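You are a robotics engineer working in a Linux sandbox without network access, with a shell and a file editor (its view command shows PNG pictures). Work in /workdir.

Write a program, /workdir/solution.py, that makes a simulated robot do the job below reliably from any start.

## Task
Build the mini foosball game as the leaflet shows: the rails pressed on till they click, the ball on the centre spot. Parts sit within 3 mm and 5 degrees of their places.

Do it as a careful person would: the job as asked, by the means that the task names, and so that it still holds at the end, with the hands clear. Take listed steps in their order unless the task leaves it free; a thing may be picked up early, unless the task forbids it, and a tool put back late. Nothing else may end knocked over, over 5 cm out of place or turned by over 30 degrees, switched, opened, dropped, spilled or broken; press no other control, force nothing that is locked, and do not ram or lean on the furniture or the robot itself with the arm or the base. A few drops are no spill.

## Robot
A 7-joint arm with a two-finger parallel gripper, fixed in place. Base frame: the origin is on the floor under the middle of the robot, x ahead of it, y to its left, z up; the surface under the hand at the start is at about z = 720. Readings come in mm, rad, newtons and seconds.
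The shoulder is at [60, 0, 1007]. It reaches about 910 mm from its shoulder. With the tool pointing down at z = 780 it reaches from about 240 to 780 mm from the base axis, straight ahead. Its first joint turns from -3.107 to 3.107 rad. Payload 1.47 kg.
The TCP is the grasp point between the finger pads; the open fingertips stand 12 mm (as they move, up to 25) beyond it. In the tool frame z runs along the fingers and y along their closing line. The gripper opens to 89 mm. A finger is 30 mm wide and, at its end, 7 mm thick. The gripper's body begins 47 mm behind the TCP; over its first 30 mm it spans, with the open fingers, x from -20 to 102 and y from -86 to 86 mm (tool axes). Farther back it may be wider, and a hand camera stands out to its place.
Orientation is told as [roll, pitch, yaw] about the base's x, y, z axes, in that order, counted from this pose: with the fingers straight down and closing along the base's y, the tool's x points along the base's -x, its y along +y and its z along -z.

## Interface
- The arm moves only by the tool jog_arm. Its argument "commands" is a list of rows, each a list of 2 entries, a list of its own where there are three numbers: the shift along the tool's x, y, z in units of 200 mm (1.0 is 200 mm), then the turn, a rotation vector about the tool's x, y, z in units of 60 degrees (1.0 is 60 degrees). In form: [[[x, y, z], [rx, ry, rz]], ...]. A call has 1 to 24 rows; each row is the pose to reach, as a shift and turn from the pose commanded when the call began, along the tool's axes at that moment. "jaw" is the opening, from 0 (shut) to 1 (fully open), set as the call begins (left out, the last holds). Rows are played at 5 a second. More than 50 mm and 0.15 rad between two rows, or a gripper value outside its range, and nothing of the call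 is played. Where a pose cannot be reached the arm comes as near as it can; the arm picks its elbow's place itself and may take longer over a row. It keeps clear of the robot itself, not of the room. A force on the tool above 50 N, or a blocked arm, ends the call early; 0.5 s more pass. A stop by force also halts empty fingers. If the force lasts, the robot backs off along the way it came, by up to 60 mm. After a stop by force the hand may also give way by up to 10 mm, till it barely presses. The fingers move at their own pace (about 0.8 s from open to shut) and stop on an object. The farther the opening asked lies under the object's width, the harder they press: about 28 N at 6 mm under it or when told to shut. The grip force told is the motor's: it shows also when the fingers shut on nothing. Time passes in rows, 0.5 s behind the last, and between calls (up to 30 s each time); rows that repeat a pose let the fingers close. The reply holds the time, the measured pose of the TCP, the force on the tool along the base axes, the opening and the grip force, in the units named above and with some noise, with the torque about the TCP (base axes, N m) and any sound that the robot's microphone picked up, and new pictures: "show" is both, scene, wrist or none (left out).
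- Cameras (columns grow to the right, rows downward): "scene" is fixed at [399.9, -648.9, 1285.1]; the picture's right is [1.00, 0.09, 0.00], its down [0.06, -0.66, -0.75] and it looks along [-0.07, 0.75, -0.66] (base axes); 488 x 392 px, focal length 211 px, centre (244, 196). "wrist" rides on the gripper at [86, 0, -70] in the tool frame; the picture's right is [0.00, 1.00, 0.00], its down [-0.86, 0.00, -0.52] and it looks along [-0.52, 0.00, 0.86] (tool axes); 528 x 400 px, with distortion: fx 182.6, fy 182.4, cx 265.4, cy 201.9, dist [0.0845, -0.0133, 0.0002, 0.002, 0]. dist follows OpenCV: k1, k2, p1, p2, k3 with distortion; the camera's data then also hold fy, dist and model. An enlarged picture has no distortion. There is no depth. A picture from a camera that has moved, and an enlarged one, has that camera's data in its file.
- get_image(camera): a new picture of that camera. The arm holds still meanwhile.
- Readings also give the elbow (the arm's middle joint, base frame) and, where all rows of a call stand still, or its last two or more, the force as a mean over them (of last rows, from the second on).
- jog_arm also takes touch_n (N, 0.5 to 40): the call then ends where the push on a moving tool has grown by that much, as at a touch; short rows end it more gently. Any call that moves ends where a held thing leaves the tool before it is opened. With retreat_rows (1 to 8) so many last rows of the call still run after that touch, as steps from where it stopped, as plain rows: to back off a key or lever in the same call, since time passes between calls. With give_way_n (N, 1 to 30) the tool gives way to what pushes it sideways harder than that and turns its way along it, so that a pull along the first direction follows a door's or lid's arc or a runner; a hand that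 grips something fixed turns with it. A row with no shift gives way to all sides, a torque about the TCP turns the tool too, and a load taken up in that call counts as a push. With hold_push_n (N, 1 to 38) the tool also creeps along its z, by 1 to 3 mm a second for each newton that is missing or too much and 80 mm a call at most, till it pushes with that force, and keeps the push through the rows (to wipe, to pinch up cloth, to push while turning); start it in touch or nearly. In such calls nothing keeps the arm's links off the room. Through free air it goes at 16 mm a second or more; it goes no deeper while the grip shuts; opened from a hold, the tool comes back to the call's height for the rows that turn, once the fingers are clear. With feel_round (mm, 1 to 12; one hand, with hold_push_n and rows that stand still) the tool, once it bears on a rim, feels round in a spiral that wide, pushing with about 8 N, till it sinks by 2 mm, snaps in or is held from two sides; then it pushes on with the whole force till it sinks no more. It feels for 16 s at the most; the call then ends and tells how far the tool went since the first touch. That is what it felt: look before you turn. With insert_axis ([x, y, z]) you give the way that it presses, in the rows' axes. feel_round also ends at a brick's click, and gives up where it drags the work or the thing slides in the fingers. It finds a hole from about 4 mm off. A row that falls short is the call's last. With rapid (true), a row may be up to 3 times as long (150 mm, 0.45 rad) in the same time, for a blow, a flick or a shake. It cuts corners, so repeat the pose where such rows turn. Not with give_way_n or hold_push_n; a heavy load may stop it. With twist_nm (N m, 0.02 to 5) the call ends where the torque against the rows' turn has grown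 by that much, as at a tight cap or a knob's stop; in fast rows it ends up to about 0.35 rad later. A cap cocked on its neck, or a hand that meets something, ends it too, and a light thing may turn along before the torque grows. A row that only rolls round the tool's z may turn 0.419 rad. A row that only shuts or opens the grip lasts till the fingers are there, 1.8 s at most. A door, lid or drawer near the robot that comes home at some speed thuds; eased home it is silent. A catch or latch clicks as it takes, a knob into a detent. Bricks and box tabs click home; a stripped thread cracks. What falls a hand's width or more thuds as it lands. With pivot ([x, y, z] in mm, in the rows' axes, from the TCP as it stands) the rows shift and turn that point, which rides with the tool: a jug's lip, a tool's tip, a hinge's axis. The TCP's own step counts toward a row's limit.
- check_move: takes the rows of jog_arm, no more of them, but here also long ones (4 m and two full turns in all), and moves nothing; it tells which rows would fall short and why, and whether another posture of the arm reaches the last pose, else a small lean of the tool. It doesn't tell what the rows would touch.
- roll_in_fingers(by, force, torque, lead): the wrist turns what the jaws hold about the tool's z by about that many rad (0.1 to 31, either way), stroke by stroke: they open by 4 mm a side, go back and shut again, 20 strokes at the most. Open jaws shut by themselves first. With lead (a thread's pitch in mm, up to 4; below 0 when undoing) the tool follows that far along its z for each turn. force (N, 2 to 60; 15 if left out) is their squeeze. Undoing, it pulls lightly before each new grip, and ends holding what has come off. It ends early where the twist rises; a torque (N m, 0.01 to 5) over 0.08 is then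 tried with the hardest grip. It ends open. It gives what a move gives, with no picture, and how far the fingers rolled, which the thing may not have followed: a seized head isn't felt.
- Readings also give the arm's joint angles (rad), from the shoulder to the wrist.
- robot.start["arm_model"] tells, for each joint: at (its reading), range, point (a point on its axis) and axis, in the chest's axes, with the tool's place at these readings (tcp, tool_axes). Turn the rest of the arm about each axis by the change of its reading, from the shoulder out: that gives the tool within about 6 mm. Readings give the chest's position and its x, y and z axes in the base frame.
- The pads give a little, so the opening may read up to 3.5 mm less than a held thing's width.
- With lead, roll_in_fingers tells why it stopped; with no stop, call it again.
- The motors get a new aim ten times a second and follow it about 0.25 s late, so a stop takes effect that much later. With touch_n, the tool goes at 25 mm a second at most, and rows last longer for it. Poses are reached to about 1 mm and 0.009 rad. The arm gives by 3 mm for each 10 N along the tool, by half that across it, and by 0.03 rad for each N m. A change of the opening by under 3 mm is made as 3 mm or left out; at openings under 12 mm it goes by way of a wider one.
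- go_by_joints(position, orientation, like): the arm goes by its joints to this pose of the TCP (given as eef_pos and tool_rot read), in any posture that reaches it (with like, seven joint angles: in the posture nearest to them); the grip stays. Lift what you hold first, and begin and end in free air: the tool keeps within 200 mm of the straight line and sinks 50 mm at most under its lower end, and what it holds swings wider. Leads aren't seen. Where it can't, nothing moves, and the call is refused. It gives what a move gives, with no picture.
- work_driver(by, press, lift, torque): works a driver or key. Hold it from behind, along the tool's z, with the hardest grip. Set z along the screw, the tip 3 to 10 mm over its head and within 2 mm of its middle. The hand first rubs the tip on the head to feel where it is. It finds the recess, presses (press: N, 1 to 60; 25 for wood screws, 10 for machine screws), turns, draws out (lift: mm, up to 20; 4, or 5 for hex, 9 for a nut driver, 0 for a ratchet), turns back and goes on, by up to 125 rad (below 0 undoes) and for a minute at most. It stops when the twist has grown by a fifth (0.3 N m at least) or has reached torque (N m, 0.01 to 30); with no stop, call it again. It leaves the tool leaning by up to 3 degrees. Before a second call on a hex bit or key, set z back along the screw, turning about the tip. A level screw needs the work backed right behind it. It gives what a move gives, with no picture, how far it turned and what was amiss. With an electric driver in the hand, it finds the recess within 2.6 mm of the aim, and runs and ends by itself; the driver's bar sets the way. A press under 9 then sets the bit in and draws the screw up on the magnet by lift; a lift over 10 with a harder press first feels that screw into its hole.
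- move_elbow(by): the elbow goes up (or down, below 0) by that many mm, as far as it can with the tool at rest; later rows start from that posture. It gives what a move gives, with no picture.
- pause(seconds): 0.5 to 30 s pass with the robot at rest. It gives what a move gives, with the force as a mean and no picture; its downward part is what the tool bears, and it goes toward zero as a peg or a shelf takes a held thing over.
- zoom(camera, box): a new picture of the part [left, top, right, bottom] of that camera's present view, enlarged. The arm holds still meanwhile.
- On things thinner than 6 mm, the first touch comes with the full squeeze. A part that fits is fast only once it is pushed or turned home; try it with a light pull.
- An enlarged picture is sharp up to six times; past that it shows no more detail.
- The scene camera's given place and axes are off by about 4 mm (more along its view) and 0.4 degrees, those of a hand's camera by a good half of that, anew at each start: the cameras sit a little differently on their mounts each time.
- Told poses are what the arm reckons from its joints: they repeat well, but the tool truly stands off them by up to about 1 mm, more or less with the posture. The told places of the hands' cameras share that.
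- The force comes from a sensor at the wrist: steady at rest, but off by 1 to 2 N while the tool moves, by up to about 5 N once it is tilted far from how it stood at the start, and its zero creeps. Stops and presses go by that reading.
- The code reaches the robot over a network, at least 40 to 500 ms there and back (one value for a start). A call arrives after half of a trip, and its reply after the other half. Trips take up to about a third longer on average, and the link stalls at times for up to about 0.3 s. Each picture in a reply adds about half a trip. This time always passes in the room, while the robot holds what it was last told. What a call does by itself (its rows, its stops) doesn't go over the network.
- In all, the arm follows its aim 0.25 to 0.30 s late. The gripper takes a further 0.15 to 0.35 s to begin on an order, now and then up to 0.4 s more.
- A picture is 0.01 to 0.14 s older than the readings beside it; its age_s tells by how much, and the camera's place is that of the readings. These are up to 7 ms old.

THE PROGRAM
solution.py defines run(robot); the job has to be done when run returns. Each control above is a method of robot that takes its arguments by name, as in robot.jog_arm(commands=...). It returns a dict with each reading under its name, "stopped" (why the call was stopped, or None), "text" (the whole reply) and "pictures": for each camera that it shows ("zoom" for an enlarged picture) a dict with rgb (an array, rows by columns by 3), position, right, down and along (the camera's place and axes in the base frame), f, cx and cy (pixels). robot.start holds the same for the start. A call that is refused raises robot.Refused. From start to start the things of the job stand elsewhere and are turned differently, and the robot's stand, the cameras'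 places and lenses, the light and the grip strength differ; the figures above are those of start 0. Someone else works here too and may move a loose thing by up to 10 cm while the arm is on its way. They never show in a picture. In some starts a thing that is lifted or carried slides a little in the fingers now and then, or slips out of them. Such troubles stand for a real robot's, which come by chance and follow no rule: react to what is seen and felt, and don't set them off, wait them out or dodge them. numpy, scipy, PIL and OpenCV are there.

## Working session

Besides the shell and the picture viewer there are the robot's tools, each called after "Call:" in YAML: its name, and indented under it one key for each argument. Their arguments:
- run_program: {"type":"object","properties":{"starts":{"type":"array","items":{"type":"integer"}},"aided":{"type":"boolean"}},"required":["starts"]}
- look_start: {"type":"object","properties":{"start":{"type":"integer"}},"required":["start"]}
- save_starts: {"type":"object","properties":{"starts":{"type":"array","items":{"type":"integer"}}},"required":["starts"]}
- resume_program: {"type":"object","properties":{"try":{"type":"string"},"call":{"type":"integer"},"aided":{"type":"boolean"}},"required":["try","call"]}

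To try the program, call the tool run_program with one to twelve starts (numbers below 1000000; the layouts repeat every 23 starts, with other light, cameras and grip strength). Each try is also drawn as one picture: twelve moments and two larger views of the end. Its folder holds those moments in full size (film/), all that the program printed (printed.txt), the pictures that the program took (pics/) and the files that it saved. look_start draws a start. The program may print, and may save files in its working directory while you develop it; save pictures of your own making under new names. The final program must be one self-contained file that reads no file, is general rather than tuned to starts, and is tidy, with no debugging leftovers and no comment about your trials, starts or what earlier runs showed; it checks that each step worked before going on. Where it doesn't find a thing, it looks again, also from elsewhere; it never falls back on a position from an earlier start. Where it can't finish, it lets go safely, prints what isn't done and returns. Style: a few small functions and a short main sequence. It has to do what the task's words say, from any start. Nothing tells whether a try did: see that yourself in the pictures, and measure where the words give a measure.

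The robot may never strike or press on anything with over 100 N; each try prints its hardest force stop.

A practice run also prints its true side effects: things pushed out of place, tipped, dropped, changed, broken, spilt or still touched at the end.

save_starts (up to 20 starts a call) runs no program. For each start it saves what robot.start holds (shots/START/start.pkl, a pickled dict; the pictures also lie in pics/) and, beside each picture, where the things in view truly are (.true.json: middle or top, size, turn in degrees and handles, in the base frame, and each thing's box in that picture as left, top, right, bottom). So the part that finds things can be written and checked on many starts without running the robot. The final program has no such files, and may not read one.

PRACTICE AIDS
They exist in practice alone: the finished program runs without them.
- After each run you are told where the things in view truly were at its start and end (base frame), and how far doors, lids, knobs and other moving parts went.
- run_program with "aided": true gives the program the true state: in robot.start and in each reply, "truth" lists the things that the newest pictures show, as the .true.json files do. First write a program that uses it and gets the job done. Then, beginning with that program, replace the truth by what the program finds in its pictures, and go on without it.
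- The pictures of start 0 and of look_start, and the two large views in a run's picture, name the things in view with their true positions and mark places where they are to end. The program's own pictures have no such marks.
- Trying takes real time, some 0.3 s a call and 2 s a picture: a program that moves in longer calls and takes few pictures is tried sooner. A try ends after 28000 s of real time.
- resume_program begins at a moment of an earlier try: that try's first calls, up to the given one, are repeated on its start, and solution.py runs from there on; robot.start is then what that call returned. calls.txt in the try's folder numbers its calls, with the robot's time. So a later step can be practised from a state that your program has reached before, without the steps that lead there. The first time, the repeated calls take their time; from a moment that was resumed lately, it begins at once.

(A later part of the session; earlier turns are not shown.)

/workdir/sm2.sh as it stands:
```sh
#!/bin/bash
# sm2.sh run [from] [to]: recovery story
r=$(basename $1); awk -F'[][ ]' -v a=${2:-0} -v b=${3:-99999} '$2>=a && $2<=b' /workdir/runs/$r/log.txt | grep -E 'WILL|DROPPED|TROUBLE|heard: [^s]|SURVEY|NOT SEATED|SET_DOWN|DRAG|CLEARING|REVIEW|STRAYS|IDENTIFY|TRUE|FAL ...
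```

```bash
cd /workdir && cat src/60_world.py src/90_run.py
```

```text
# ---------------------------------------------------------------- where things are

SEARCH_ORDER = (*WALLS, *RODS, *RAILS, POST, BALL)


class World:
    """The board, the parts that are built in (placed on the board) and the loose ones (placed in the room)."""

    def __init__(self, robot):
        self.arm = Arm(robot)
        self.camera = Camera(self.arm)
        self.board, self.built, self.loose, self.holders, self.surveys = None, [], [], [], 0

    def things(self, without=()):
        loose = [(shape, pose) for shape, pose in self.loose if not any(pose is other for other in without)]
        return [(BOARD, self.board), *((shape, self.board @ spot) for shape, spot in self.built), *loose]

    def obstacles(self, without=()):
        """Points on the known parts and their holders, on the board's rim and on the leaflet's stand behind it."""
        behind = lattice(spaced(-LEAFLET_HALF, LEAFLET_HALF, 12), [LEAFLET_FOOT], spaced(0, 270, 12))
        behind[:, 1] += LEAFLET_SLOPE * behind[:, 2]
        parts = [put(pose, shape.points) for shape, pose in self.things(without)[1:]]
        return np.vstack([put(self.bench(), behind), put(self.board, RIM), *self.holders, *parts])

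    def forget(self, shape, pose):
        self.loose = [(kind, other) for kind, other in self.loose if kind is not shape or apart(shape, pose, other) > 1]

    def bench(self):
        """Axes under the board's middle, with y away from the robot."""
        away = self.board[:3, 1] @ (self.board[:3, 3] - self.arm.shoulder)
        return self.board @ turned(PI * (away < 0), (0, 0, -24))

    def steps(self):
        """The leaflet's steps; of two like parts, the one on the robot's side comes first."""
        facing = inv(self.board) @ raised(self.bench(), 24)
        return [(shape, facing @ spot if len(shape.twins) > 1 else spot) for shape, spot in STEPS]

    def view_of(self, target, spin, away, lean=0.0):
        with suppress(Trouble):
            self.arm.travel(self.camera.stance(np.array(target), spin, away, lean))
        return self.camera.look()

    def find_board(self):
        """Looks where the scene camera suggests, and then all along the robot's front."""
        scene = Search(BOARD, [self.camera.scene()], frame(self.arm.shoulder), (-750, -750), (750, 750), cell=8.0)
        bearing = self.arm.polar(self.arm.pose)[0]
        front = [turned(bearing + turn, self.arm.shoulder) @ frame((520, 0, 0)) for turn in (0, 0.7, -0.7)]
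        for spot in (scene.guesses()[0], *front):
            view = self.view_of((*spot[:2, 3], TABLE), 0, 380)
            for self.board in Search(BOARD, [view], spot, (-350, -350), (350, 350), cell=5.0).find():
                self.arm.turning_radius = self.arm.polar(self.board)[1] - 70
                return
        raise Trouble("the board was not found")

    def calibrate(self):
        """Finds how the camera truly sits on the hand, from the board seen in several directions."""
        marks, seen = BOARD.edges[::10, :3], []
        for spin, away, lean in ((0, 200, 0.3), (1.2, 230, 0), (2.5, 230, 0.15), (0, 260, -0.2), (-1.5, 230, 0)):
            view = self.view_of(self.board[:3, 3], spin, away, lean)
            pose = fit(BOARD, self.board, [view], (16, 16, 0, 0, 0, 0.05))[0]
            pose, support = fit(BOARD, pose, [view], (2, 2, 8, 0.015, 0.015, 0.01))
            if support > 0.45:
                shown = marks[view.sees(put(pose, marks))]
                seen.append((view, shown, view.pixels(put(pose, shown))))

        def misses(values):
            error, board = frame(values[:3], values[3:6]), self.board @ turned(values[9], values[6:9])
            pixels = [view.pixels(put(view.pose @ inv(view.pose @ error) @ board, shown)) - at
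                      for view, shown, at in seen]
            return np.r_[0.3 * np.vstack(pixels).ravel(), values[:3] / 3, values[3:6] / 0.007, values[8] / 0.5]

        if len(seen) < 3:
            raise Trouble("the board was not seen well enough")
        values = least_squares(misses, np.zeros(10), x_scale="jac", loss="soft_l1").x
        self.camera.mount = self.camera.mount @ frame(values[:3], values[3:6])
        self.board = self.board @ turned(values[9], values[6:9])
        self.camera.table = table_colour([view for view, _, _ in seen], self.bench())

    def track_board(self, view, held=(), shift=4):
        """Measures the board anew in a close view."""
        others = [*self.things()[1:], *held]
        pose, support = fit(BOARD, self.board, [view], (shift, shift, 1.5, 0, 0, shift / 200), others=others)
        if support < 0.5:
            raise Trouble("the board is not where it was")
        self.board = pose

    def check_board(self):
        """Measures the board from above, after finding it anew if it has been moved; returns that view."""
        for _ in range(3):
            view = self.view_of(self.board[:3, 3], 0, 230)
            with suppress(Trouble):
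                self.track_board(view, shift=16)
                return view
            self.find_board()
        raise Trouble("the board was not seen well enough")

    def survey(self):
        """Looks over the whole bench from both sides, each time from other places, and lists the loose parts."""
        bench, views, side = self.bench(), [], (-1) ** self.surveys
        for spin, y, order in ((0, -50, 1), (2.6 * side, -130, -1)):
            views += [self.view_of(put(bench, (x - 40 * (side < 0), y, 0)), spin, 360)
                      for x in np.linspace(-500, 460, 7)[::order]]
        self.loose, self.surveys = [], self.surveys + 1
        space = views, bench, (-760, -400), (760, 300)
        for shape in SEARCH_ORDER:
            missing = sum(kind is shape for kind, _ in STEPS) - sum(kind is shape for kind, _ in self.built)
            if missing:
                self.loose += [(shape, pose) for pose in Search(shape, *space, self.things(), 4.0).find(missing)]
        self.holders = self.holders or [put(level(pose), RACK if shape in RODS else STAND) for shape, pose in self.loose
                                        if shape is SIDE_WALL or shape in RODS and abs(pose[2, 3] - TABLE - 49) < 3]
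        return space

    def known(self, shape):
        return [pose for kind, pose in self.loose if kind is shape]

    def locate(self, shape):
        """Finds a part of which none is known to stand: where one was seen lying, or else on the whole bench."""
        for attempt in range(3):
            space = attempt and self.survey()
            guesses = self.known(shape)
            for pose in guesses[:1]:
                self.forget(shape, pose)
            if space and not guesses:
                guesses = Search(shape, *space, self.things(), 4.0).candidates(self.obstacles())
            if self.identify(shape, guesses):
                return self.known(shape)[-1:]
        raise Trouble("it was not found")

    def review(self, shape, pose, views):
        """Notes where a loose part is now, which may have been pushed or knocked over."""
        self.forget(shape, pose)
        rating, seen = measure(shape, pose, views, 8, self.things(), not upright(pose))
        found = [seen]
        if rating < 1.3 * shape.least:
            found = Search(shape, views, pose, (-200, -200), (200, 200), self.things()).find() or [pose]
        self.loose.append((shape, found[0]))

    def search_near(self, shape, spot):
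        """Looks round about for a part that has been moved or has fallen; returns its pose in a list, if found."""
        bench = self.bench()
        x, y = np.clip(put(inv(bench), spot)[:2], (-600, -220), (600, 30))
        views = [self.view_of(put(bench, (x + shift, y, 0)), spin, 320)
                 for spin, shift in ((0, -120), (0, 120), (1.3, 0), (2.6, 120), (2.6, -120))]
        for kind, pose in self.loose:
            if norm((put(pose, kind.filling) - spot)[:, :2], axis=1).min() < 160:
                self.review(kind, pose, views)
        search = Search(shape, views, bench, (x - 320, -380), (x + 320, 240), self.things())
        return self.identify(shape, search.candidates(self.obstacles()))

    def identify(self, shape, guesses):
        """Looks closely at guesses from three sides; the one that proves truest is noted and returned in a list."""
        best, found = shape.least / 2, None
        for pose in guesses:
            views = []
            for spin in (-2.1, 0, 2.1):
                with suppress(Trouble):
                    self.arm.travel(self.camera.stance(put(pose, shape.corners).mean(0), spin, 200, slope=0.6), jaw=1)
                views += self.camera.study(shape, pose, 400)
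            for shift in (8, 2):
                rating, pose = measure(shape, pose, views, shift, self.things(), fallen=True)
            if rating > best:
                best, found = rating, pose
            if rating > shape.least:
                break
        if found is None:
            return []
        self.loose.append((shape, raised(found, max(0, TABLE - put(found, shape.points)[:, 2].min()))))
        return self.known(shape)[-1:]

    def inspect(self, shape, spot):
        """Measures a part against the board, from above and from beside; returns its pose, if it is about there."""
        arm, views = self.arm, []
        for side in (0, 70):
            arm.line(max((arm.pose @ frame((0, way, 0)) for way in (-side, side)), key=arm.spare_reach))
            views.append(self.camera.look())
            self.track_board(views[-1], [(shape, self.board @ spot)])
            views[-1].pose, views[-1].hand = inv(self.board) @ views[-1].pose, inv(self.board) @ views[-1].hand
        fits = [fit(shape, spot, views, (shift, shift, shift, 5 * turn, turn, turn), others=self.built)
                for shift, turn in ((2, 0.01), (8, 0.05))]
        pose, support = max(fits[0], (fits[1][0], fits[1][1] - 0.03), key=lambda result: result[1])
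        if support < 0.3:
            raise Trouble("it is not seen in its place")
        return self.board @ pose

    def strays(self):
        """The steps of those rods that have been pushed out of place again; they no longer count as built."""
        views = [self.check_board(), self.view_of(self.board[:3, 3], 1.5, 220)]
        rods = [(shape, spot) for shape, spot in self.built if shape in RODS]
        self.built = [(shape, spot) for shape, spot in self.built if shape not in RODS]
        fits = [measure(shape, self.board @ spot, views, 3, self.things()) for shape, spot in rods]
        sound = [rating > shape.least and seated(shape, pose, self.board @ spot)
                 for (shape, spot), (rating, pose) in zip(rods, fits)]
        self.built += [step for step, good in zip(rods, sound) if good]
        return [step for step, good in zip(rods, sound) if not good]


# ---------------------------------------------------------------- the job

def draw_board(world, hand):
    """Draws the board nearer by its first side wall, if the place of the other is out of reach."""
    arm, out = world.arm, put(world.bench(), (0, 87, 0))[:2] - world.arm.shoulder[:2]
    if norm(out) < REACH + 10:
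        return
    shift = frame((*(out * (REACH / norm(out) - 1)), 0))
    for shape, pose in world.loose:
        if clearance(shape, pose, BOARD, shift @ world.board) < 12:
            *_, pose, grip, goal = plan(hand, shape, [pose], [shift @ pose], [*shape.holds, *shape.spares])
            hand.grasp(shape, pose, grip, not upright(pose))
            hand.set_down(goal)
            world.loose.append((shape, goal))
    wall = world.board @ world.built[-1][1]
    *_, pose, grip, _ = plan(hand, SIDE_WALL, [wall], [shift @ wall], SIDE_WALL.holds[:1])
    hand.shape, hand.width = SIDE_WALL, grip.width
    arm.travel(pose @ grip.tool @ frame(-60 * UP), jaw=grip.opening / FULL_OPENING)
    arm.reach(pose @ grip.tool, 5)
    arm.jaws(0)
    before = arm.pose
    arm.line(shift @ before, 4, touch_n=30)
    world.board = frame((*(arm.pose - before)[:2, 3], 0)) @ world.board
    hand.let_go()
    world.check_board()


def advance(world, hand, shape, spot, found):
    """Builds a part in, or else drags it clear or sets it down the better way up. Tells where it is then.

    If a fallen part lies too close to a like one that still stands, that one is taken first.
    """
    goal, standing = world.board @ spot, list(filter(upright, world.known(shape)))
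    move = next_move(hand, shape, found or standing, goal)
    if found and move.effort > CRAMPED / 2 and (not upright(found[0]) or shape in RAILS):
        beside = [pose for pose in standing if pose is not found[0] and clearance(shape, found[0], shape, pose) < 25]
        other = next_move(hand, shape, beside, goal)
        if other.cost < AWKWARD:
            move, found = other, []
        elif move.effort > CRAMPED and (shift := clearing(hand, shape, found[0])).any():
            hand.drag(shape, found[0], shift)
            return frame(shift) @ found[0]
    if move.cost > IMPOSSIBLE:
        raise Trouble("the hand cannot get at it")
    hand.grasp(shape, move.pose, move.grip, bool(found))
    if shape in RODS and any(kind in RAILS for kind, _ in world.built):
        hand.ease(goal)
    elif seated(shape, move.goal, goal):
        hand.insert(inv(world.board) @ move.goal, 0.03 if found else 0.005)
    else:
        hand.set_down(move.goal)
        return at_rest(shape, move.goal)
    return world.inspect(shape, spot)


def build(world, hand, shape, spot):
    """Brings one part to its spot. Whenever a check fails, the part is found anew and taken again."""
    found, reason = [], "it does not sit right"
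    for _ in range(16):
        for step in world.strays() if shape in (*RAILS, BALL) else ():
            build(world, hand, *step)
        if not found and not any(map(upright, world.known(shape))):
            found = world.locate(shape)
        if found and seated(shape, found[0], world.board @ spot):
            world.forget(shape, found[0])
            return world.built.append((shape, spot))
        try:
            hand.shape = shape
            if shape is SIDE_WALL and world.built[-1][0] is SIDE_WALL:
                draw_board(world, hand)
            pose = advance(world, hand, shape, spot, found)
            if seated(shape, pose, world.board @ spot):
                return world.built.append((shape, spot))
            found = world.identify(shape, [pose]) or world.search_near(shape, pose[:3, 3])
        except Trouble as trouble:
            reason, last_seen = trouble, hand.give_up()
            world.check_board()
            found = world.search_near(hand.shape, last_seen)
            found = found if hand.shape is shape else []
    raise Trouble(reason)


def run(robot):
    world = World(robot)
    hand, done = Hand(world), 0
    try:
        world.arm.straighten()
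        world.find_board()
        world.calibrate()
        world.survey()
        for shape, spot in world.steps():
            clicks = world.arm.clicks
            build(world, hand, shape, spot)
            if shape in RAILS:
                hand.press(spot, clicks)
            done += 1
    except Trouble as trouble:
        print(f"Stopped: {trouble}. Not done: {', '.join(shape.name for shape, _ in STEPS[done:])}.")
        hand.give_up()
    with suppress(Trouble):
        world.arm.line(world.arm.aloft(raised(world.arm.pose, 70)))
```

```bash
cd /workdir && cat src/70_hand.py
```

```text
# ---------------------------------------------------------------- choosing a grip

Grip = namedtuple("Grip", "tool width opening dislike")
Plan = namedtuple("Plan", "cost effort pose grip goal", defaults=[np.inf, np.inf, None, None, None])
CRAMPED, AWKWARD, IMPOSSIBLE = 40, 150, 750
REACH = 695.0


def grips(holds):
    """The ways to take a part by these holds, with the tool's pose in the part's axes."""
    for rank, hold in enumerate(holds):
        for lean, flip, slack in product(hold.leans, hold.flips, (12, 6)):
            pad = frame(hold.tip, hold.turn) @ frame((10 * np.cos(lean) + 15.5 * abs(np.sin(lean))) * UP, (0, lean, 0))
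            tool = pad @ turned(flip) @ DOWN @ frame((0, 0, 10 - fingertip(hold.width)))
            yield Grip(tool, hold.width, hold.width + slack, hold.dislike + 0.7 * rank + 10 * lean ** 2 + 12 - slack)


def meeting(pose, grip):
    """The tool pose and opening for a grip. The faces of a wall that lies flat are met aslant, from a little above."""
    slant = -0.3 * pose[2, 1] * (grip.width == 6 and abs(pose[2, 1]) > 0.9)
    return pose @ frame(18 * UP, (slant, 0, 0)) @ frame(-18 * UP) @ grip.tool, grip.opening + 95 * abs(slant)


def strain(world, tool, opening, points):
    """How awkward it is to come to a tool pose: near the arm's limits, or near the table, the board or the points."""
    arm, boxes, local = world.arm, hand_boxes(opening), put(inv(tool), points)
    corners = put(inv(world.board) @ tool, vertices(boxes)).reshape(-1, 3)
    above = np.minimum(corners[:, 2] + 24, distance(corners, BOARD.boxes))
    gaps = distance(local[(local[:, 2] < 35) & (abs(local[:, :2]).max(1) < 115)], boxes - (40 * UP, 0 * UP))
    room = gaps.min(initial=above[:24].min() - 10)
    spare = min(arm.spare_reach(tool), arm.spare_reach(raised(tool, 100)) + 10)
    bend, spin = np.abs(arm.wrist(tool))
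    lean = np.arccos(np.clip(-tool[2, 2], -1, 1))
    shortfalls = np.array([(35 - spare) / 12, -spare, 5 - room, -4 * room, -4 * above.min(), (0.42 - bend) * 60,
                           (spin - 2.4) * 5, (spin - 2.85) * 60, (lean - 0.8) * 6, (lean - 1.35) * 200])
    return np.sum(np.maximum(shortfalls, 0) ** 2) + 20 * np.sum(gaps < -1)


def cheapest(*plans):
    return min(plans, key=lambda entry: entry.cost)


def plan(hand, shape, sources, goals, holds, extras=None):
    """Chooses a part, a grip and a goal, which may cost extra, so that the hand has room and reach at both ends."""
    world, best = hand.world, Plan()
    before, after = world.obstacles(), world.obstacles(sources)
    ends = [(goal @ twin, extra) for goal, extra in zip(goals, extras or [0] * len(goals)) for twin in shape.twins]
    for grip in sorted(grips(holds), key=lambda grip: grip.dislike):
        placings = []
        for pose in (source @ twin for source in sources for twin in shape.twins if grip.dislike < best.cost):
            cost = hand.effort(pose, grip, before)
            if cost < min(best.cost, IMPOSSIBLE):
                placings = placings or [(extra + strain(world, goal @ grip.tool, grip.width + 12, after), goal)
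                                        for goal, extra in ends]
                for more, goal in placings:
                    turn = abs(world.arm.polar(pose @ grip.tool)[3] - world.arm.polar(goal @ grip.tool)[3])
                    best = cheapest(best, Plan(cost + more + 0.3 * turn, cost, pose, grip, goal))
    return best


def at_rest(shape, pose):
    """How a part that is let go in this pose comes to rest: a rod swings upright, a rail drops on a face."""
    roll = np.arctan2(pose[2, 1], pose[2, 2])
    back = -roll if shape in RODS else -wrapped(4 * roll) / 4 if shape in RAILS else 0
    return pose @ shape.middle @ frame(turn=(back, 0, 0)) @ inv(shape.middle)


def detour(hand, shape, sources, goal):
    """A plan that takes a part to a free place, if possible one from which it can be built in at once."""
    world = hand.world
    stages = [stage for stage in (world.bench() @ stage for stage in shape.stages)
              if all(clearance(shape, stage, *thing) > -0.5 for thing in world.things(sources)[1:])]
    onward = [min(plan(hand, shape, [at_rest(shape, stage)], [goal], shape.holds).cost, 100) for stage in stages]
    return plan(hand, shape, sources, stages, [*shape.holds, *shape.spares], onward)


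def next_move(hand, shape, sources, goal):
    """The plan that builds one of the parts in or, if that is awkward, sets it down somewhere else first."""
    way = plan(hand, shape, sources, [goal], shape.holds)
    return cheapest(way, detour(hand, shape, sources, goal)) if way.cost > AWKWARD else way


def clearing(hand, shape, pose):
    """The shift over the table that gives the fingers most room round a part, pushing nothing and nearing no edge."""
    world, around = hand.world, hand.world.obstacles([pose])
    near = put(inv(pose), around)
    near = near[(distance(near, shape.boxes) > 2) & (distance(near, shape.boxes) < 125)]
    straight = [(twin, grip) for grip in grips(hold._replace(leans=[0]) for hold in (*shape.holds, *shape.spares))
                for twin in shape.twins if (pose @ twin @ grip.tool)[2, 2] < -0.6 and grip.opening > grip.width + 6]

    def cost(shift):
        gaps = [distance(near - share * shift @ pose[:3, :3], shape.boxes) for share in np.linspace(0, 1, 12)]
        effort = min((sum(hand.effort(frame(share * shift) @ pose @ twin, grip, around) for share in (0.7, 1))
                      for twin, grip in straight), default=0)
        middle = frame(shift) @ pose @ shape.middle
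        x, y, _ = put(inv(world.bench()), middle[:3, 3])
        farthest = max(world.arm.polar(place)[1] for place in (pose, middle))
        brink = max(0, -215 - y, abs(x) - 500, farthest - REACH - 25) * shift.any()
        return effort + 150 * np.sum(np.min(gaps, 0) < 0) ** 0.5 + 0.1 * norm(shift) + 100 * brink

    axes = (pose[:3, np.ptp(shape.corners, axis=0).argmax()], world.board[:3, 0])
    return min((turned(heading(axis) + k * PI / 4)[:3, 0] * length
                for axis, k, length in product(axes, range(8), (0, 25, 50, 85, 120))), key=cost)


# ---------------------------------------------------------------- taking and placing

class Hand:
    """Handles one part at a time. self.held is its pose in the tool frame, self.home where it was taken."""

    def __init__(self, world):
        self.world, self.arm, self.camera = world, world.arm, world.camera
        self.shape, self.held, self.home, self.width, self.missed = None, None, None, 0, []

    def effort(self, pose, grip, points):
        """How awkward it is to take a part so, the more so the oftener the like has failed."""
        tool, opening = meeting(pose, grip)
        misses = sum(gap(tool, other) < 25 and abs(tool[:3, 1] @ other[:3, 1]) > 0.9 and opening > tried - 1
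                     for other, tried in self.missed)
        return grip.dislike + strain(self.world, tool, opening, points) + 25 * misses

    def holding(self):
        return self.held is not None and -4.5 < self.arm.opening - self.width < 3.5

    def check(self):
        if not self.holding():
            raise Trouble("it is not in the fingers")

    def approach(self, shape, pose, grip):
        """Brings the open fingers over a standing part, measuring it twice on the way; returns its pose."""
        for height, shift in ((CLEAR + 50, 7), (put(pose, shape.corners)[:, 2].max() + 45, 3)):
            tool = pose @ grip.tool
            hover = tool @ frame((height - tool[2, 3]) / tool[2, 2] * UP)
            if shift > 3:
                self.arm.travel(self.arm.aloft(hover), jaw=grip.opening / FULL_OPENING)
            else:
                self.arm.reach(hover)
            rating, seen = measure(shape, pose, self.camera.study(shape, pose, 400), shift, self.world.things())
            if rating < (0.06 if shift > 3 else 0.03):
                raise Trouble("it is not where it was")
            pose = min((seen @ twin for twin in shape.twins), key=lambda other: norm(twist(pose, other)[3:]))
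        return pose

    def grasp(self, shape, pose, grip, sure=False):
        """Takes a part; unless its pose is sure, having just been measured from all sides, it is looked at first."""
        self.world.forget(shape, pose)
        self.shape, self.width = shape, grip.width
        self.home = pose if sure else self.approach(shape, pose, grip)
        tool, opening = meeting(self.home, grip)
        self.missed.append((tool, opening))
        if sure:
            self.arm.travel(tool @ frame(-45 * UP), jaw=opening / FULL_OPENING)
        self.arm.reach(tool, 5, start=tool @ frame(twist(tool, self.arm.pose)[2] * UP))
        self.arm.jaws(max(0, grip.width - 9))
        self.held = inv(grip.tool)
        self.check()
        self.missed.pop()

    def carry(self, pose, lower=False):
        """Lifts the part and takes it to above the pose, or on down to it."""
        tool = pose @ inv(self.held)
        poses = self.arm.route(tool, put(self.held, self.shape.corners))
        self.arm.follow(poses + path(poses[-1], tool, 18, 1) if lower else poses)

    def measure(self, turn=0.005):
        """Finds the part's pose in the fingers from close views; it may have slid down, or turned that much."""
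        for _ in range(3):
            self.check()
            tool, before = self.arm.pose, self.held
            views = self.camera.study(self.shape, tool @ before)
            fits = [fit(self.shape, raised(tool @ before, -sunk), views, (slide, 0.5, slide, 0.001, turn, 0.001),
                        tool @ frame((0, 0, 15))) for sunk, slide in ((0, 2), (4, 5), (11, 5), (18, 5))]
            pose, support = max((fits[0][0], fits[0][1] + 0.02), *fits, key=lambda result: result[1])
            self.held = inv(tool) @ pose
            if support > 0.3 and apart(self.shape, before, self.held) < 5:
                return
            turn = turn if support > 0.3 else 0.1
        raise Trouble("it is not seen in the fingers")

    def over(self, pose, above, along=0, dip=0):
        """The tool pose that has the part above the pose, shifted along itself and with one end dipped."""
        return pose @ frame((along, 0, above), (0, dip / self.shape.corners[-1, 0], 0)) @ inv(self.held)

    def enter(self, seat, aside):
        """Leads the part into its guides; between two posts one end goes first. Tells whether it went freely."""
        stops = [(7, -aside, 4.5), (-0.5, -aside, 4.5), (-0.5, aside, 4.5), (-5, aside, 0), (-7, 0, 0)]
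        stops = np.array(stops if self.shape.tight else [(2.5, 0, 0), (-8, 0, 0)]) + (self.shape.entry, 0, 0)
        rows = [row for one, other in zip(stops, stops[1:]) for row in np.linspace(one, other, 6)[1:]]
        self.arm.settle(self.over(seat, *stops[0]), self.held)
        torque = np.array(self.arm.reply["wrist_torque"])
        touched = self.arm.follow([self.over(seat, *row) for row in rows], touch_n=4)
        return not touched and abs((self.arm.reply["wrist_torque"] - torque) @ self.arm.pose[:3, 1]) < 0.2

    def insert(self, spot, turn):
        """Carries the part to its spot on the board, lowers it until it is borne, and lets go."""
        arm, world, entry = self.arm, self.world, self.shape.entry
        self.carry(raised(world.board @ spot, entry + 25), lower=not self.shape.tight)
        for attempt in range(5):
            self.measure(0.1 if attempt else turn)
            arm.line(self.over(world.board @ spot, entry + 8), 8, touch_n=5)
            world.track_board(self.camera.look(), [(self.shape, arm.pose @ self.held)])
            self.measure()
            seat = world.board @ spot
            if self.enter(seat, 1.3 + 0.6 * (attempt % 3)):
                arm.line(self.over(seat, -0.5), 4, touch_n=6)
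            elif self.shape is POST and arm.pose[2, 3] < self.over(seat, entry + 1.5)[2, 3]:
                arm.follow([arm.pose] * 2, hold_push_n=8, feel_round=2, insert_axis=list(-arm.pose[2, :3]))
            self.check()
            if arm.pose[2, 3] - self.over(seat, 0)[2, 3] < 4:
                return self.let_go()
            arm.line(self.over(seat, entry + 20), 10)
        raise Trouble("it does not go in")

    def set_down(self, pose):
        """Carries the part to the pose, lowers it until it is borne, and lets go."""
        self.carry(pose)
        if not self.arm.line(raised(pose, 20) @ inv(self.held), 10, touch_n=5):
            self.arm.line(raised(pose, -8) @ inv(self.held), 2, touch_n=3)
        self.check()
        self.let_go()

    def ease(self, pose):
        """Draws a part that cannot be lifted to above the pose, and lets it sink there."""
        shift = level(pose) @ inv(level(self.arm.pose @ self.held))
        self.arm.line(raised(shift, -shift[2, 3]) @ self.arm.pose, 3, touch_n=8)
        self.let_go()

    def let_go(self):
        self.held = None
        if self.arm.opening > 1.5:
            self.arm.jaws(max(self.width + 12, self.arm.opening))
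        self.arm.line(self.arm.pose @ frame(-35 * UP), 6)
        self.arm.line(self.arm.aloft(self.arm.pose))

    def give_up(self):
        """Frees the hand; a part that is still in it goes back to where it was taken. Tells where to look for it."""
        for again in (False, True):
            with suppress(Trouble):
                if self.holding():
                    if again:
                        self.arm.straighten()
                    self.set_down(self.home)
                    return self.home[:3, 3]
        spot = self.arm.pose[:3, 3]
        with suppress(Trouble):
            self.let_go()
        return spot

    def touch(self, places):
        """Sets the shut fingertips down on the roomiest of the places; returns the tool pose that belongs to it."""
        arm, points = self.arm, self.world.obstacles()
        tool = min((raised(place, fingertip(0)) @ turned(flip) @ DOWN for place in places for flip in (0, PI)),
                   key=lambda pose: strain(self.world, pose, 0, points) + norm(twist(arm.pose, pose)[3:]))
        arm.travel(raised(tool, 25), jaw=0)
        arm.line(raised(tool, -5), 3, touch_n=4)
        return tool

    def drag(self, shape, pose, shift):
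        """Draws a lying part over the table with the fingertips on its top."""
        arm, points = self.arm, put(pose, shape.filling)
        tops = points[np.argsort(0.3 * norm((points - points.mean(0))[:, :2], axis=1) - points[:, 2])[:6]]
        self.world.forget(shape, pose)
        self.touch([turned(yaw, top + 3 * UP) for top in tops for yaw in spaced(0, PI, 0.2)])
        arm.follow([arm.pose] * 2 + path(arm.pose, frame(shift) @ arm.pose, 5), hold_push_n=5)
        arm.line(raised(arm.pose, 30), 10)

    def press(self, spot, clicks):
        """Presses a rail down with shut fingers, harder and harder, until there is one more click."""
        arm = self.arm
        for along in (0, 50, -50):
            if arm.clicks > clicks:
                return
            tool = self.touch([self.world.board @ spot @ frame((along, 0, 16))])
            with suppress(Trouble):
                while arm.clicks == clicks and arm.reply["force"][2] < 44 and abs(arm.pose[2, 3] - tool[2, 3]) < 5:
                    arm.follow([frame(np.multiply(arm.reply["force"], (0.15, 0.15, 0)) - 2.5 * UP) @ arm.pose])
            arm.line(raised(tool, 60), 10)
        if arm.clicks == clicks:
            raise Trouble("it does not click")
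```

```bash
cd /workdir && W=200 ./sm2.sh 029_start143 | head -70; cat dbg/knock.py dbg/odds.py
```

```text
[50 94] SURVEY missing []
[59 149] WILL DROP [2, 4, 8, 15]
[118 250] (143.6 376.0 909.3) heard: thud
[118 250] DROPPED
[134 282] FALLEN corner post 0.49(120 372 720)(0 0 1.0) 0.47(120 372 720)(0 0 1.0) 0.28(121 371 823)(0 0 -1.0) 0.10(424 463 846)(0.9 0 -0.5) 0.09(492 522 742)(0.8 0.5 -0.4)
[144 328] IDENTIFY corner post 3 (120.2 372.5 720.4)(0 0 1.00)
[144 328] TRUE (121 372 762)y112t0 (201 537 770)y136t0 (323 661 770)y46t0 (320 182 762)y77t0
[204 423] WILL TILT
[205 425] DROPPED
[222 454] FALLEN red goal wall 0.17(286 319 724)(0 1.0 0) 0.17(286 319 724)(0 1.0 0) 0.07(235 289 724)(0 -1.0 0.3)
[222 454] REVIEW red goal wall (285 308 720) (286 319 724) (0 1.0 0)
[222 454] FALLEN side wall 0.34(322 338 743)(-0.1 -1.0 0) 0.34(322 338 743)(0.1 1.0 0) 0.20(322 338 745)(0.1 1.0 0.1) 0.07(312 337 739)(0.1 1.0 0.1) 0.06(346 330 776)(0 0.2 -1.0)
[232 499] IDENTIFY side wall 3 (322.3 338.0 742.6)(-0.11 -0.99 0.05)
[232 499] TRUE (470 299 754)y42t0 (351 330 744)y75t86
[244 536] SET_DOWN side wall done
[252 556] IDENTIFY side wall 1 (239.0 620.4 815.3)(0 1.00 0)
[252 556] TRUE (470 299 754)y42t0 (261 599 815)y45t90
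[319 683] IDENTIFY red goal wall 1 (286.7 319.0 723.9)(0 1.00 -0.01)
[319 683] TRUE (261 303 733)y-59t90
[332 724] SET_DOWN red goal wall done
[341 746] IDENTIFY red goal wall 1 (240.4 620.4 815.4)(0 1.00 0)
[341 746] TRUE (262 599 826)y46t90
[403 857] WILL TILT
[404 860] DROPPED
[419 888] FALLEN red 2-player rod 0.50(308 553 807)(0 0.1 1.0) 0.50(308 553 807)(0 0.1 1.0) 0.35(308 553 803)(0.1 0 1.0) 0.24(306 555 814)(-0.1 0.1 1.0) 0.21(309 548 780)(0.2 0 -1.0)
[429 947] IDENTIFY red 2-player rod 3 (307.7 553.6 807.2)(0 0.17 0.99)
[429 947] TRUE (294 537 796)y-45t10
[464 1014] (20.2 743.8 878.3) stopped in row 5: the held thing left the tool; the commanded pose is now the measured one
[464 1014] TROUBLE in insert it slipped out of the fingers
[479 1046] FALLEN red 3-player rod 0.45(50 781 770)(0 0 1.0) 0.29(50 780 759)(0.1 0 -1.0) 0.28(52 778 756)(0.1 -0.1 -1.0) 0.26(47 783 785)(-0.1 0.2 1.0) 0.19(43 785 744)(0.2 0.4 -0.9)
[489 1107] IDENTIFY red 3-player rod 3 (49.9 781.1 769.3)(0 0 1.00)
[489 1107] TRUE (36 766 758)y-44t1
[577 1253] STRAYS []
[623 1325] STRAYS []
[664 1385] WILL KNOCK 14 -105
[674 1408] STRAYS ['red 2-player rod']
[674 1408] IDENTIFY red 2-player rod 0
[674 1408] TRUE (281 558 776)y-44t2
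[704 1460] SURVEY missing []
[713 1495] IDENTIFY red 2-player rod 1 (295.5 572.1 770.1)(0.11 -0.07 -0.99)
[713 1495] TRUE (281 558 776)y-44t2
[713 1495] CLEARING red 2-player rod (0 0 0)
[729 1541] REVIEW red 2-player rod (295 572 770) (297 572 776) (0.1 0 -1.0)
[729 1541] FALLEN red 2-player rod 0.10(381 661 799)(-0.3 -0.9 -0.2) 0.10(220 496 827)(-0.5 0.1 -0.8) 0.10(374 660 820)(-0.5 0.9 0) 0.08(363 674 808)(-0.4 -0.9 0) 0.06(230 517 845)(-0.7 -0.3 0.7)
[761 1677] IDENTIFY red 2-player rod 3
[761 1677] TRUE (281 558 776)y-44t2
[771 1712] IDENTIFY red 2-player rod 1 (295.9 573.4 784.8)(0.02 0.23 0.97)
[771 1712] TRUE (281 558 776)y-44t2
[825 1810] STRAYS []
[835 1837] WILL TILT
[836 1839] DROPPED
[851 1865] FALLEN short rail 0.35(439 426 758)(0 -0.1 1.0) 0.32(439 426 758)(0 0.1 1.0) 0.15(465 411 753)(-0.2 -0.9 0.4) 0.12(451 398 754)(-0.3 0.9 0.4) 0.11(437 433 768)(0 -0.9 0.5)
[881 1965] IDENTIFY short rail 3 (433.7 423.2 757.7)(-0.05 0.52 0.86)
[881 1965] TRUE (261 599 804)y46t0
[886 1979] STRAYS []
[886 1979] CLEARING short rail (-0 -120 0)
[893 2020] DRAG short rail done
[902 2042] IDENTIFY short rail 1
[902 2042] TRUE (271 569 804)y26t0
[913 2068] FALLEN short rail 0.35(293 321 797)(0 0 1.0) 0.34(410 481 796)(0 0 1.0) 0.31(289 327 797)(0 0 1.0) 0.29(293 319 796)(0 -0.1 1.0) 0.23(415 471 796)(0 0 1.0)
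[943 2173] IDENTIFY short rail 3 (290.0 326.6 796.5)(0 0 1.00)
[943 2173] TRUE (271 569 804)y26t0
[958 2212] TROUBLE in strays the board was not found
[962 2221] END cpu 505 views 308


# ======== practice only: knock a rod out of place after the first rail is on
_strays=World.strays
_K={}
def _knocking(w):
    k=len(w.built)
    if not _K:
        r=_K['rng']=np.random.default_rng(int(w.arm.robot.start['pictures']['scene']['rgb'].astype(int).sum())+1); _K['todo']={13:r.random()<KNOCK[0],int(r.choice([14,15,16])):r.random()<KNOCK[1]}
    if _K['todo'].pop(k,False):
        r=_K['rng']; h=Hand(w); x=r.choice([-105,35]); B=w.bench(); LOG('WILL KNOCK',k,x)
        with suppress(Trouble):
            tool=raised(B@turned(PI/2,(x,-148,75)),fingertip(0))@DOWN
            tool=min((tool,tool@turned(PI)),key=lambda p:abs(w.arm.polar(p)[3]))
            w.arm.travel(raised(tool,15),jaw=0)
            if k==13:
                w.arm.line(raised(tool,-9),2,touch_n=12); w.arm.line(frame(B[:3,0]*r.choice([-6,6]))@w.arm.pose,2,touch_n=5)
            else:
                t=frame(B[:3,1]*-30)@raised(tool,-10); w.arm.line(raised(t,25),10); w.arm.line(t,5,touch_n=5); w.arm.line(frame(B[:3,1]*r.uniform(8,16))@t,2,touch_n=5)
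            w.arm.line(raised(w.arm.pose,50),5)
    return _strays(w)
World.strays=_knocking
KNOCK=(.7,.6)
SALT,ODDS,TILT,LOW=4,(.7,.4,.4,.5,1,.3),.6,.55
```

```bash
cd /workdir && W=200 ./sm2.sh 029_start145 | head -60; cat dbg/log.py
```

```text
[50 98] SURVEY missing []
[57 147] WILL DROP [2, 5, 13]
[109 242] DROPPED
[126 274] FALLEN corner post 0.42(399 68 720)(0 0 1.0) 0.40(399 69 720)(0 0 1.0) 0.26(399 68 830)(0 0 -1.0) 0.04(397 30 734)(0.1 1.0 -0.1)
[136 317] IDENTIFY corner post 2 (398.8 68.7 720.6)(0 0 1.00)
[136 317] TRUE (150 347 762)y-31t0 (231 430 770)y-42t0 (345 562 770)y-41t0 (399 69 762)y113t0
[225 472] WILL TILT
[226 474] DROPPED
[242 506] FALLEN side wall 0.39(530 530 724)(0 1.0 0) 0.39(530 530 724)(0 1.0 0) 0.13(525 526 737)(-0.1 1.0 0) 0.12(529 530 743)(-0.1 -1.0 -0.2) 0.11(516 521 730)(0 1.0 -0.1)
[254 548] IDENTIFY side wall 3 (530.6 529.5 724.1)(0 1.00 -0.02)
[254 548] TRUE (513 505 723)y144t90 (342 334 774)y139t0
[254 548] CLEARING side wall (10 -120 0)
[262 599] DRAG side wall done
[270 619] IDENTIFY side wall 1
[270 619] TRUE (484 461 723)y139t90 (267 273 774)y131t0
[281 642] FALLEN side wall 0.10(468 442 752)(0 0.9 -0.5) 0.09(253 255 730)(0.1 1.0 0.1) 0.07(472 453 803)(0 0.1 -1.0) 0.06(219 223 727)(0 1.0 0) 0.04(258 243 723)(0 1.0 0.2)
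[311 736] IDENTIFY side wall 3 (467.0 441.5 746.4)(0 0.92 -0.39)
[311 736] TRUE (484 461 723)y139t90 (267 273 774)y131t0
[311 736] CLEARING side wall (-0 -120 0)
[316 771] (395.0 350.4 758.9) heard: thud, thud
[317 773] (389.8 346.8 783.3) heard: thud
[317 773] DRAG side wall done
[329 804] IDENTIFY side wall 1
[329 804] TRUE (484 461 723)y139t90 (212 242 774)y125t0
[340 828] FALLEN blue goal wall 0.01(382 234 766)(-0.2 0.4 0.9) 0(373 260 819)(-0.6 0.6 0.5) 0(369 250 755)(-0.1 0.2 1.0)
[340 828] FALLEN red goal wall 0.03(276 420 766)(0.6 0 0.8) 0.02(214 365 792)(-0.9 0 0.4) 0(219 373 810)(1.0 0 -0.3)
[340 828] FALLEN side wall 0.21(213 243 745)(0 0 1.0) 0.21(478 454 769)(0 0.6 -0.8) 0.16(461 438 804)(0 -0.1 -1.0) 0.12(466 443 771)(0 0.8 -0.5) 0.10(461 436 768)(0 -0.9 -0.4)
[352 882] IDENTIFY side wall 3 (211.6 241.8 744.3)(0 0 1.00)
[352 882] TRUE (484 461 723)y139t90 (212 242 774)y125t0
[364 911] TROUBLE in insert the board is not where it was
[370 926] SET_DOWN side wall done
[389 964] FALLEN blue goal wall 0.02(293 189 793)(0.8 0.6 0.2) 0.01(269 197 820)(-0.8 -0.6 0.1) 0(287 243 826)(0.6 -0.7 -0.3)
[389 964] FALLEN red goal wall 0.01(195 356 805)(0.2 0.1 -1.0) 0.01(203 342 804)(0.3 0.6 -0.8) -0.01(186 352 760)(-0.3 0.1 0.9)
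[389 964] FALLEN side wall 0.11(402 390 814)(0 -0.8 -0.6) 0.06(393 376 829)(-0.7 -0.7 -0.2) 0.05(378 362 836)(-0.5 0.9 0.2) 0.03(379 381 836)(-0.4 -0.5 -0.7) 0.02(363 424 818)(-0.5 0.7 0.4)
[421 1078] IDENTIFY side wall 3
[421 1078] TRUE (484 461 723)y139t90 (211 242 774)y125t0
[421 1078] IDENTIFY side wall 0
[421 1078] TRUE (484 461 723)y139t90 (211 242 774)y125t0
[455 1140] FALLEN side wall 0.06(653 147 756)(-0.2 1.0 0) 0.04(106 612 723)(0.1 -0.1 1.0) 0.01(266 593 747)(-0.2 1.0 -0.1)
[455 1140] FALLEN red goal wall 0.07(24 566 745)(0.2 0.1 1.0) 0.04(31 574 775)(0.1 0.1 -1.0) 0.04(19 584 715)(-0.1 -0.2 1.0)
[455 1140] FALLEN blue goal wall 0.07(171 643 720)(0 0 1.0) 0.04(169 648 737)(0.1 0.2 1.0) 0.03(170 639 789)(-0.1 0.1 -1.0)
[455 1140] FALLEN long rail 0.52(632 117 720)(0 0 1.0) 0.52(632 116 720)(0 0 1.0) 0.25(622 107 720)(0 0 1.0) 0.23(533 78 720)(0 0 1.0)
[455 1140] SURVEY missing ['side wall', 'red goal wall', 'blue goal wall', 'long rail']
[455 1140] FALLEN side wall 0.04(106 613 722)(0 0 1.0) 0.03(434 148 733)(0 1.0 -0.1) 0.02(107 609 720)(0.1 -1.0 0) 0.01(168 550 728)(-0.1 -1.0 -0.1) 0(116 596 734)(0.1 -1.0 0.1)
[463 1189] IDENTIFY side wall 1
[463 1189] TRUE (484 461 723)y139t90 (211 242 774)y125t0
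[501 1252] FALLEN side wall 0.04(452 337 820)(-0.7 -0.7 -0.1) 0.04(466 304 808)(-0.6 -0.8 0) 0.03(475 184 734)(0 1.0 0)
[501 1252] FALLEN red goal wall 0.08(22 567 743)(0.3 0 1.0) 0.07(33 567 721)(0 -0.2 1.0) 0.04(19 582 713)(0 -0.2 1.0)
[501 1252] FALLEN blue goal wall 0.07(171 643 726)(0 0 1.0) 0.06(173 644 740)(0.2 0 1.0) 0.04(171 644 713)(0 0 1.0)
[501 1252] SURVEY missing ['side wall', 'red goal wall', 'blue goal wall']
[501 1252] FALLEN side wall 0.41(803 -77 792)(0.3 -0.7 -0.6) 0.05(142 644 798)(0 -0.7 -0.7) 0.04(136 654 804)(-0.1 -0.6 -0.8) 0.01(502 129 731)(0 -1.0 0.1) 0.01(284 496 738)(0 -1.0 -0.3)
[536 1382] IDENTIFY side wall 3
[536 1382] TRUE (484 461 723)y139t90 (211 242 774)y125t0
[540 1388] END cpu 366 views 178


# ======== debugging hooks
import time as _time, pickle as _pickle, traceback as _tb, re as _re
_L=open('log.txt','w'); _F=open('fits.pkl','wb'); _S=dict(t=0,n=0,truth=[],views=0)
def LOG(*a): print(f"[{_S['n']} {_S['t']:.0f}]",*a,file=_L,flush=True)
def _f(v,n=1): return '('+' '.join(f'{x:.{n}f}' for x in np.ravel(v))+')'
def _tw(a,b): t=twist(a,b); return _f(t[:3],2)+_f(np.degrees(t[3:]),2)
class _Robot:
    def __init__(s,r):
        s.r=r; s.start=r.start; s.Refused=r.Refused
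    def __getattr__(s,k):
        def call(**kw):
            r=getattr(s.r,k)(**kw); _S['n']+=1; _S['t']=r.get('t',_S['t'])
            if r.get('truth'): _S['truth']=r['truth']
            if r.get('pictures'): _S['views']+=1
            if k not in('zoom','get_image','check_move'):
                o={a:(round(b,2) if isinstance(b,float) else b) for a,b in kw.items() if a not in('commands','insert_axis','position','orientation','like')}
                extra=[l for l in r['text'].split('\n') if not _re.match(r'(t|eef_pos|tool_rot|force|wrist_torque|gripper_width|finger_force|joint angles|elbow|chest position|chest axes|joints allow[^:]*|mean force):',l) and l.strip()]
                LOG('  .',k,len(kw.get('commands',())),o or '',_f(r['eef_pos']),_f(np.degrees(r['tool_rot'])),'F',_f(r['force']),'T',_f(r['wrist_torque'],2),'w',r['gripper_width'],'J3/7',_f(np.array(r['joint angles'])[[2,6]],2),' | '.join(extra).replace('the force on the tool changed by as much as was asked; the commanded pose now lies on the row\'s line, as far along as the tool got','TOUCH')[:400])
            return r
        return call
def _wrap(name,after,owner=None):
    g=globals(); f=getattr(owner,name) if owner else g[name]
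    def w(*a,**k):
        try: r=f(*a,**k)
        except Trouble as e: LOG('TROUBLE in',name,e); raise
        after(r,*a,**k); return r
    if owner: setattr(owner,name,w)
    else: g[name]=w
_depth=[0]
def _draw(view,shape,pose):
    im=view.rgb.clip(0,255).astype('u1')
    P=put(pose,shape.outline(put(inv(pose),view.pose[:3,3]))[:,:3]); P=P[view.sees(P)]
    for u,v in view.pixels(P): im[int(round(v)):,int(round(u)):][:2,:2]=(255,0,255)
    return im
def _fit_after(r,shape,pose,views,spread,axes=None,others=()):
    if len(views)<=4:
        _pickle.dump(dict(n=_S['n'],k=[v.k for v in views],shape=shape.name,pose=pose,got=r,spread=spread,axes=axes,others=[(k.name,p) for k,p in others],views=[(v.focal,v.centre,v.pose,v.hand,v.opening) for v in views]),_F); _F.flush()
        if r[1]>=_S.get(('best',_S['n']),0):
            A=pose if axes is None else axes
            LOG('  fit',shape.name,len(views),_tw(A,r[0]@inv(pose)@A),round(r[1],2))
            _S[('best',_S['n'])]=r[1]; cv2.imwrite(f"v{_S['n']:04d}.jpg",np.hstack([_draw(v,shape,r[0]) for v in views])[...,::-1],[1,92])
_V=[]
_wrap('__init__',lambda r,v,*a: (setattr(v,'k',_S['views']),_V.append(v),_V.__setitem__(slice(0,max(0,len(_V)-20)),[None]*max(0,len(_V)-20))),View)
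_wrap('fit',_fit_after)
_wrap('measure',lambda r,shape,pose,views,*a,**k: len(views)<=4 and LOG(' measure',shape.name,round(r[0],2),_f(r[1][:3,3]),_f(r[1][2,:3],2)))
def _lean(p): return round(float(np.degrees(np.arccos(np.clip(-p[2,2],-1,1)))))
def _ptxt(r,h): return 'none' if r.pose is None else ' '.join(map(str,(round(r.cost),_f(r.pose[:3,3]),'up',_f(r.pose[2,:3],2),'grip',_f(r.grip.tool[:3,3]),r.grip.opening,'lean',_lean(r.pose@r.grip.tool),_lean(r.goal@r.grip.tool),'spin',round(h.arm.polar(r.pose@r.grip.tool)[3],2),round(h.arm.polar(r.goal@r.grip.tool)[3],2),'to',_f((inv(h.world.bench())@r.goal)[:3,3],0),_f(r.goal[2,:3],0))))
_wrap('plan',lambda r,h,shape,*a,**k: LOG('PLAN',shape.name,_ptxt(r,h)))
_wrap('clearing',lambda r,h,shape,pose: LOG('CLEARING',shape.name,_f(h.world.bench()[:3,:3].T@r,0)))
_wrap('strays',lambda r,w: LOG('STRAYS',[s.name for s,_ in r]),World)
_wrap('review',lambda r,w,shape,pose,v: apart(shape,pose,w.loose[-1][1])>6 and LOG('REVIEW',shape.name,_f(pose[:3,3],0),_f(w.loose[-1][1][:3,3],0),_f(w.loose[-1][1][2,:3],1)),World)
_wrap('survey',lambda r,w: LOG('SURVEY missing',[s.name for s in SEARCH_ORDER if sum(k is s for k,_ in STEPS)>sum(k is s for k,_ in w.things())]),World)
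_wrap('rated',lambda r,s,n,fallen=False: LOG('FALLEN' if fallen else 'FIND',s.shape.name,*[f'{a:.2f}{_f(p[:3,3],0)}{_f(p[2,:3],1)}' for a,p in r[:n//2+1]]),Search)
_wrap('identify',lambda r,w,shape,g: LOG('IDENTIFY',shape.name,len(g),*[_f(p[:3,3])+_f(p[2,:3],2) for p in r]),World)
_wrap('calibrate',lambda r,w: LOG('CAL',_f(w.camera.mount[:3,3],2),_f(Rotation.from_matrix(w.camera.mount[:3,:3]).as_rotvec(),5),_f(w.board[:3,3])),World)
_wrap('inspect',lambda r,w,shape,spot: LOG('INSPECT',shape.name,_tw(w.board@spot,r),round(_S.get(('best',_S['n']),0),2),'' if seated(shape,r,w.board@spot) else 'NOT SEATED'),World)
for _n in ('grasp','insert','set_down','press','drag'): _wrap(_n,lambda r,h,*a,_n=_n,**k: LOG(_n.upper(),h.shape.name,'done'),Hand)
_near=World.search_near
def _search_near(w,shape,spot):
    i=len(_V); r=_near(w,shape,spot)
    _pickle.dump(dict(shape=shape.name,spot=spot,table=w.camera.table,things=[(s.name,p) for s,p in w.things()[:len(w.things())-len(r)]],found=r,truth=_S['truth'],views=[(v.rgb.astype('u1'),v.focal,v.centre,v.pose,v.hand,v.opening,v.k) for v in _V[i:] if v]),open(f"near{_S['n']:04d}.pkl",'wb')); return r
World.search_near=_search_near
_run=run
def run(robot):
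    t0=_time.process_time()
    try: _run(_Robot(robot))
    except Exception: LOG(_tb.format_exc()); print(_tb.format_exc().strip().split('\n')[-1])
    LOG('END cpu',round(_time.process_time()-t0),'views',_S['views'])
```

```bash
cd /workdir && W=200 ./sm2.sh 029_start147 | tail -32; echo; W=200 ./sm2.sh 029_start144 | grep -v FALLEN | head -60
```

```text
[52 96] SURVEY missing []
[60 140] WILL DROP [5, 14]
[195 372] DROPPED
[210 398] FALLEN side wall 0.33(488 -26 724)(0 0 1.0) 0.19(490 -28 729)(-0.1 0.1 1.0) 0.17(486 -37 732)(0 0.2 1.0) 0.06(495 -25 727)(0 -1.0 0.1) 0.05(493 -20 764)(0 -0.9 -0.5)
[220 437] IDENTIFY side wall 3 (487.1 -26.3 724.4)(0 0.01 1.00)
[220 437] TRUE (488 -26 754)y-2t0 (417 219 774)y89t0
[255 504] (351.0 99.2 893.7) stopped in row 7: the held thing left the tool; the commanded pose is now the measured one
[255 504] TROUBLE in insert it slipped out of the fingers
[271 533] FALLEN red goal wall 0.23(350 104 723)(0 1.0 0) 0.23(350 104 724)(0 1.0 0) 0.07(355 107 728)(0 1.0 -0.1) 0.04(292 109 724)(0 -0.5 0.9) 0.03(292 109 721)(0 -0.8 0.6)
[281 574] IDENTIFY red goal wall 3 (349.3 103.3 723.7)(0 1.00 -0.01)
[281 574] TRUE (320 106 733)y-95t90
[294 616] SET_DOWN red goal wall done
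[304 638] IDENTIFY red goal wall 1 (504.9 395.8 815.0)(0 1.00 0.01)
[304 638] TRUE (505 365 826)y0t90
[480 909] STRAYS []
[517 965] WILL KNOCK 13 -105
[526 988] STRAYS ['red 2-player rod']
[526 988] IDENTIFY red 2-player rod 0
[526 988] TRUE (484 332 784)y-83t11
[558 1042] FALLEN red 2-player rod 0.38(503 333 798)(-0.1 -0.2 1.0) 0.29(503 332 796)(-0.1 0.1 1.0) 0.26(502 331 805)(-0.2 -0.1 1.0)
[558 1042] SURVEY missing []
[567 1094] IDENTIFY red 2-player rod 1 (502.1 332.8 797.6)(-0.11 -0.15 0.98)
[567 1094] TRUE (483 332 783)y-83t11
[587 1143] (524.6 -118.4 856.8) stopped in row 6: the held thing left the tool; the commanded pose is now the measured one
[587 1143] TROUBLE in insert it slipped out of the fingers
[602 1171] REVIEW short rail (357 -207 720) (538 -118 720) (0 0 1.0)
[602 1171] FALLEN long rail 0.14(297 -200 723)(0 0 1.0) 0.12(561 -410 820)(0.2 0.1 1.0) 0.07(367 -209 720)(0 0 1.0) 0.07(373 -209 720)(0 0 1.0) 0.03(195 -308 714)(0 0.8 0.6)
[622 1247] IDENTIFY long rail 2 (296.9 -202.1 721.3)(-0.01 -0.01 1.00)
[622 1247] TRUE (478 -119 728)y0t0
[626 1260] STRAYS []
[691 1355] TROUBLE in press it does not click
[694 1358] END cpu 220 views 223

[54 138] SURVEY missing []
[62 193] WILL DROP [0, 5, 9, 15, 16]
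[64 201] DROPPED
[89 282] IDENTIFY corner post 3 (469.9 259.7 727.7)(0 0 1.00)
[89 282] TRUE (276 206 762)y-11t0 (370 304 762)y-47t0 (470 260 770)y-1t0 (305 161 762)y70t0
[202 519] (597.8 71.0 893.9) heard: thud
[202 519] DROPPED
[227 597] IDENTIFY side wall 3 (556.0 11.5 746.8)(0 1.00 -0.01)
[227 597] TRUE (527 19 747)y77t90 (469 113 774)y89t0
[240 648] SET_DOWN side wall done
[248 671] IDENTIFY side wall 1 (558.7 289.5 814.3)(0 -1.00 0)
[248 671] TRUE (558 260 815)y179t90 (469 113 774)y89t0
[374 957] WILL TILT
[375 959] (499.5 510.6 898.0) heard: thud
[375 959] DROPPED
[404 1073] IDENTIFY red 3-player rod 3 (543.7 538.3 777.3)(-0.11 -0.01 0.99)
[404 1073] TRUE (523 540 764)y-94t7
[407 1096] TROUBLE in grasp the hand met something
[434 1206] IDENTIFY red 3-player rod 3 (545.5 540.8 777.4)(-0.11 0.03 0.99)
[434 1206] TRUE (525 542 764)y-93t7
[494 1341] INSPECT blue 3-player rod (-4.28 0.44 0.48)(-0.09 0.07 -0.17) 0.93 NOT SEATED
[503 1368] IDENTIFY blue 3-player rod 1 (559.9 76.5 787.0)(0 -0.01 1.00)
[503 1368] TRUE (538 77 776)y-91t0
[562 1503] STRAYS []
[566 1516] TROUBLE in grasp it is not where it was
[593 1609] IDENTIFY long rail 3 (543.8 -287.6 720.0)(0 0 1.00)
[593 1609] TRUE (439 -221 728)y4t0
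[597 1625] STRAYS []
[637 1709] WILL KNOCK 13 35
[646 1736] STRAYS ['blue 3-player rod']
[646 1736] IDENTIFY blue 3-player rod 0
[646 1736] TRUE (534 69 784)y-98t7
[676 1804] SURVEY missing []
[685 1862] IDENTIFY blue 3-player rod 1 (553.6 66.4 796.9)(-0.11 0.03 0.99)
[685 1862] TRUE (534 69 784)y-98t7
[737 1979] WILL KNOCK 14 -105
[747 2007] STRAYS ['blue 2-player rod']
[747 2007] IDENTIFY blue 2-player rod 0
[747 2007] TRUE (539 217 776)y-90t0
[783 2084] SURVEY missing []
[793 2132] IDENTIFY blue 2-player rod 1 (559.8 218.8 777.0)(0.06 0.37 0.93)
[793 2132] TRUE (539 217 776)y-90t0
[793 2132] CLEARING blue 2-player rod (0 -120 0)
[799 2167] DRAG blue 2-player rod done
[809 2198] IDENTIFY blue 2-player rod 1
[809 2198] TRUE (427 224 776)y-73t1
[830 2300] IDENTIFY blue 2-player rod 3 (448.1 230.5 787.0)(0 0.03 1.00)
[830 2300] TRUE (427 224 776)y-73t1
[841 2337] TROUBLE in inspect the board is not where it was
[873 2455] IDENTIFY blue 2-player rod 3 (466.2 235.1 786.5)(0 0.02 1.00)
[873 2455] TRUE (446 229 776)y-73t1
[916 2560] STRAYS ['red 3-player rod']
[916 2560] IDENTIFY red 3-player rod 0
[916 2560] TRUE (509 174 776)y107t7
[946 2629] SURVEY missing []
[957 2675] IDENTIFY red 3-player rod 1 (488.0 168.9 781.8)(0.08 -0.05 1.00)
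[957 2675] TRUE (509 174 776)y107t7
[979 2746] WILL TILT
[980 2749] (477.4 -187.8 871.5) heard: thud
[980 2749] DROPPED
```

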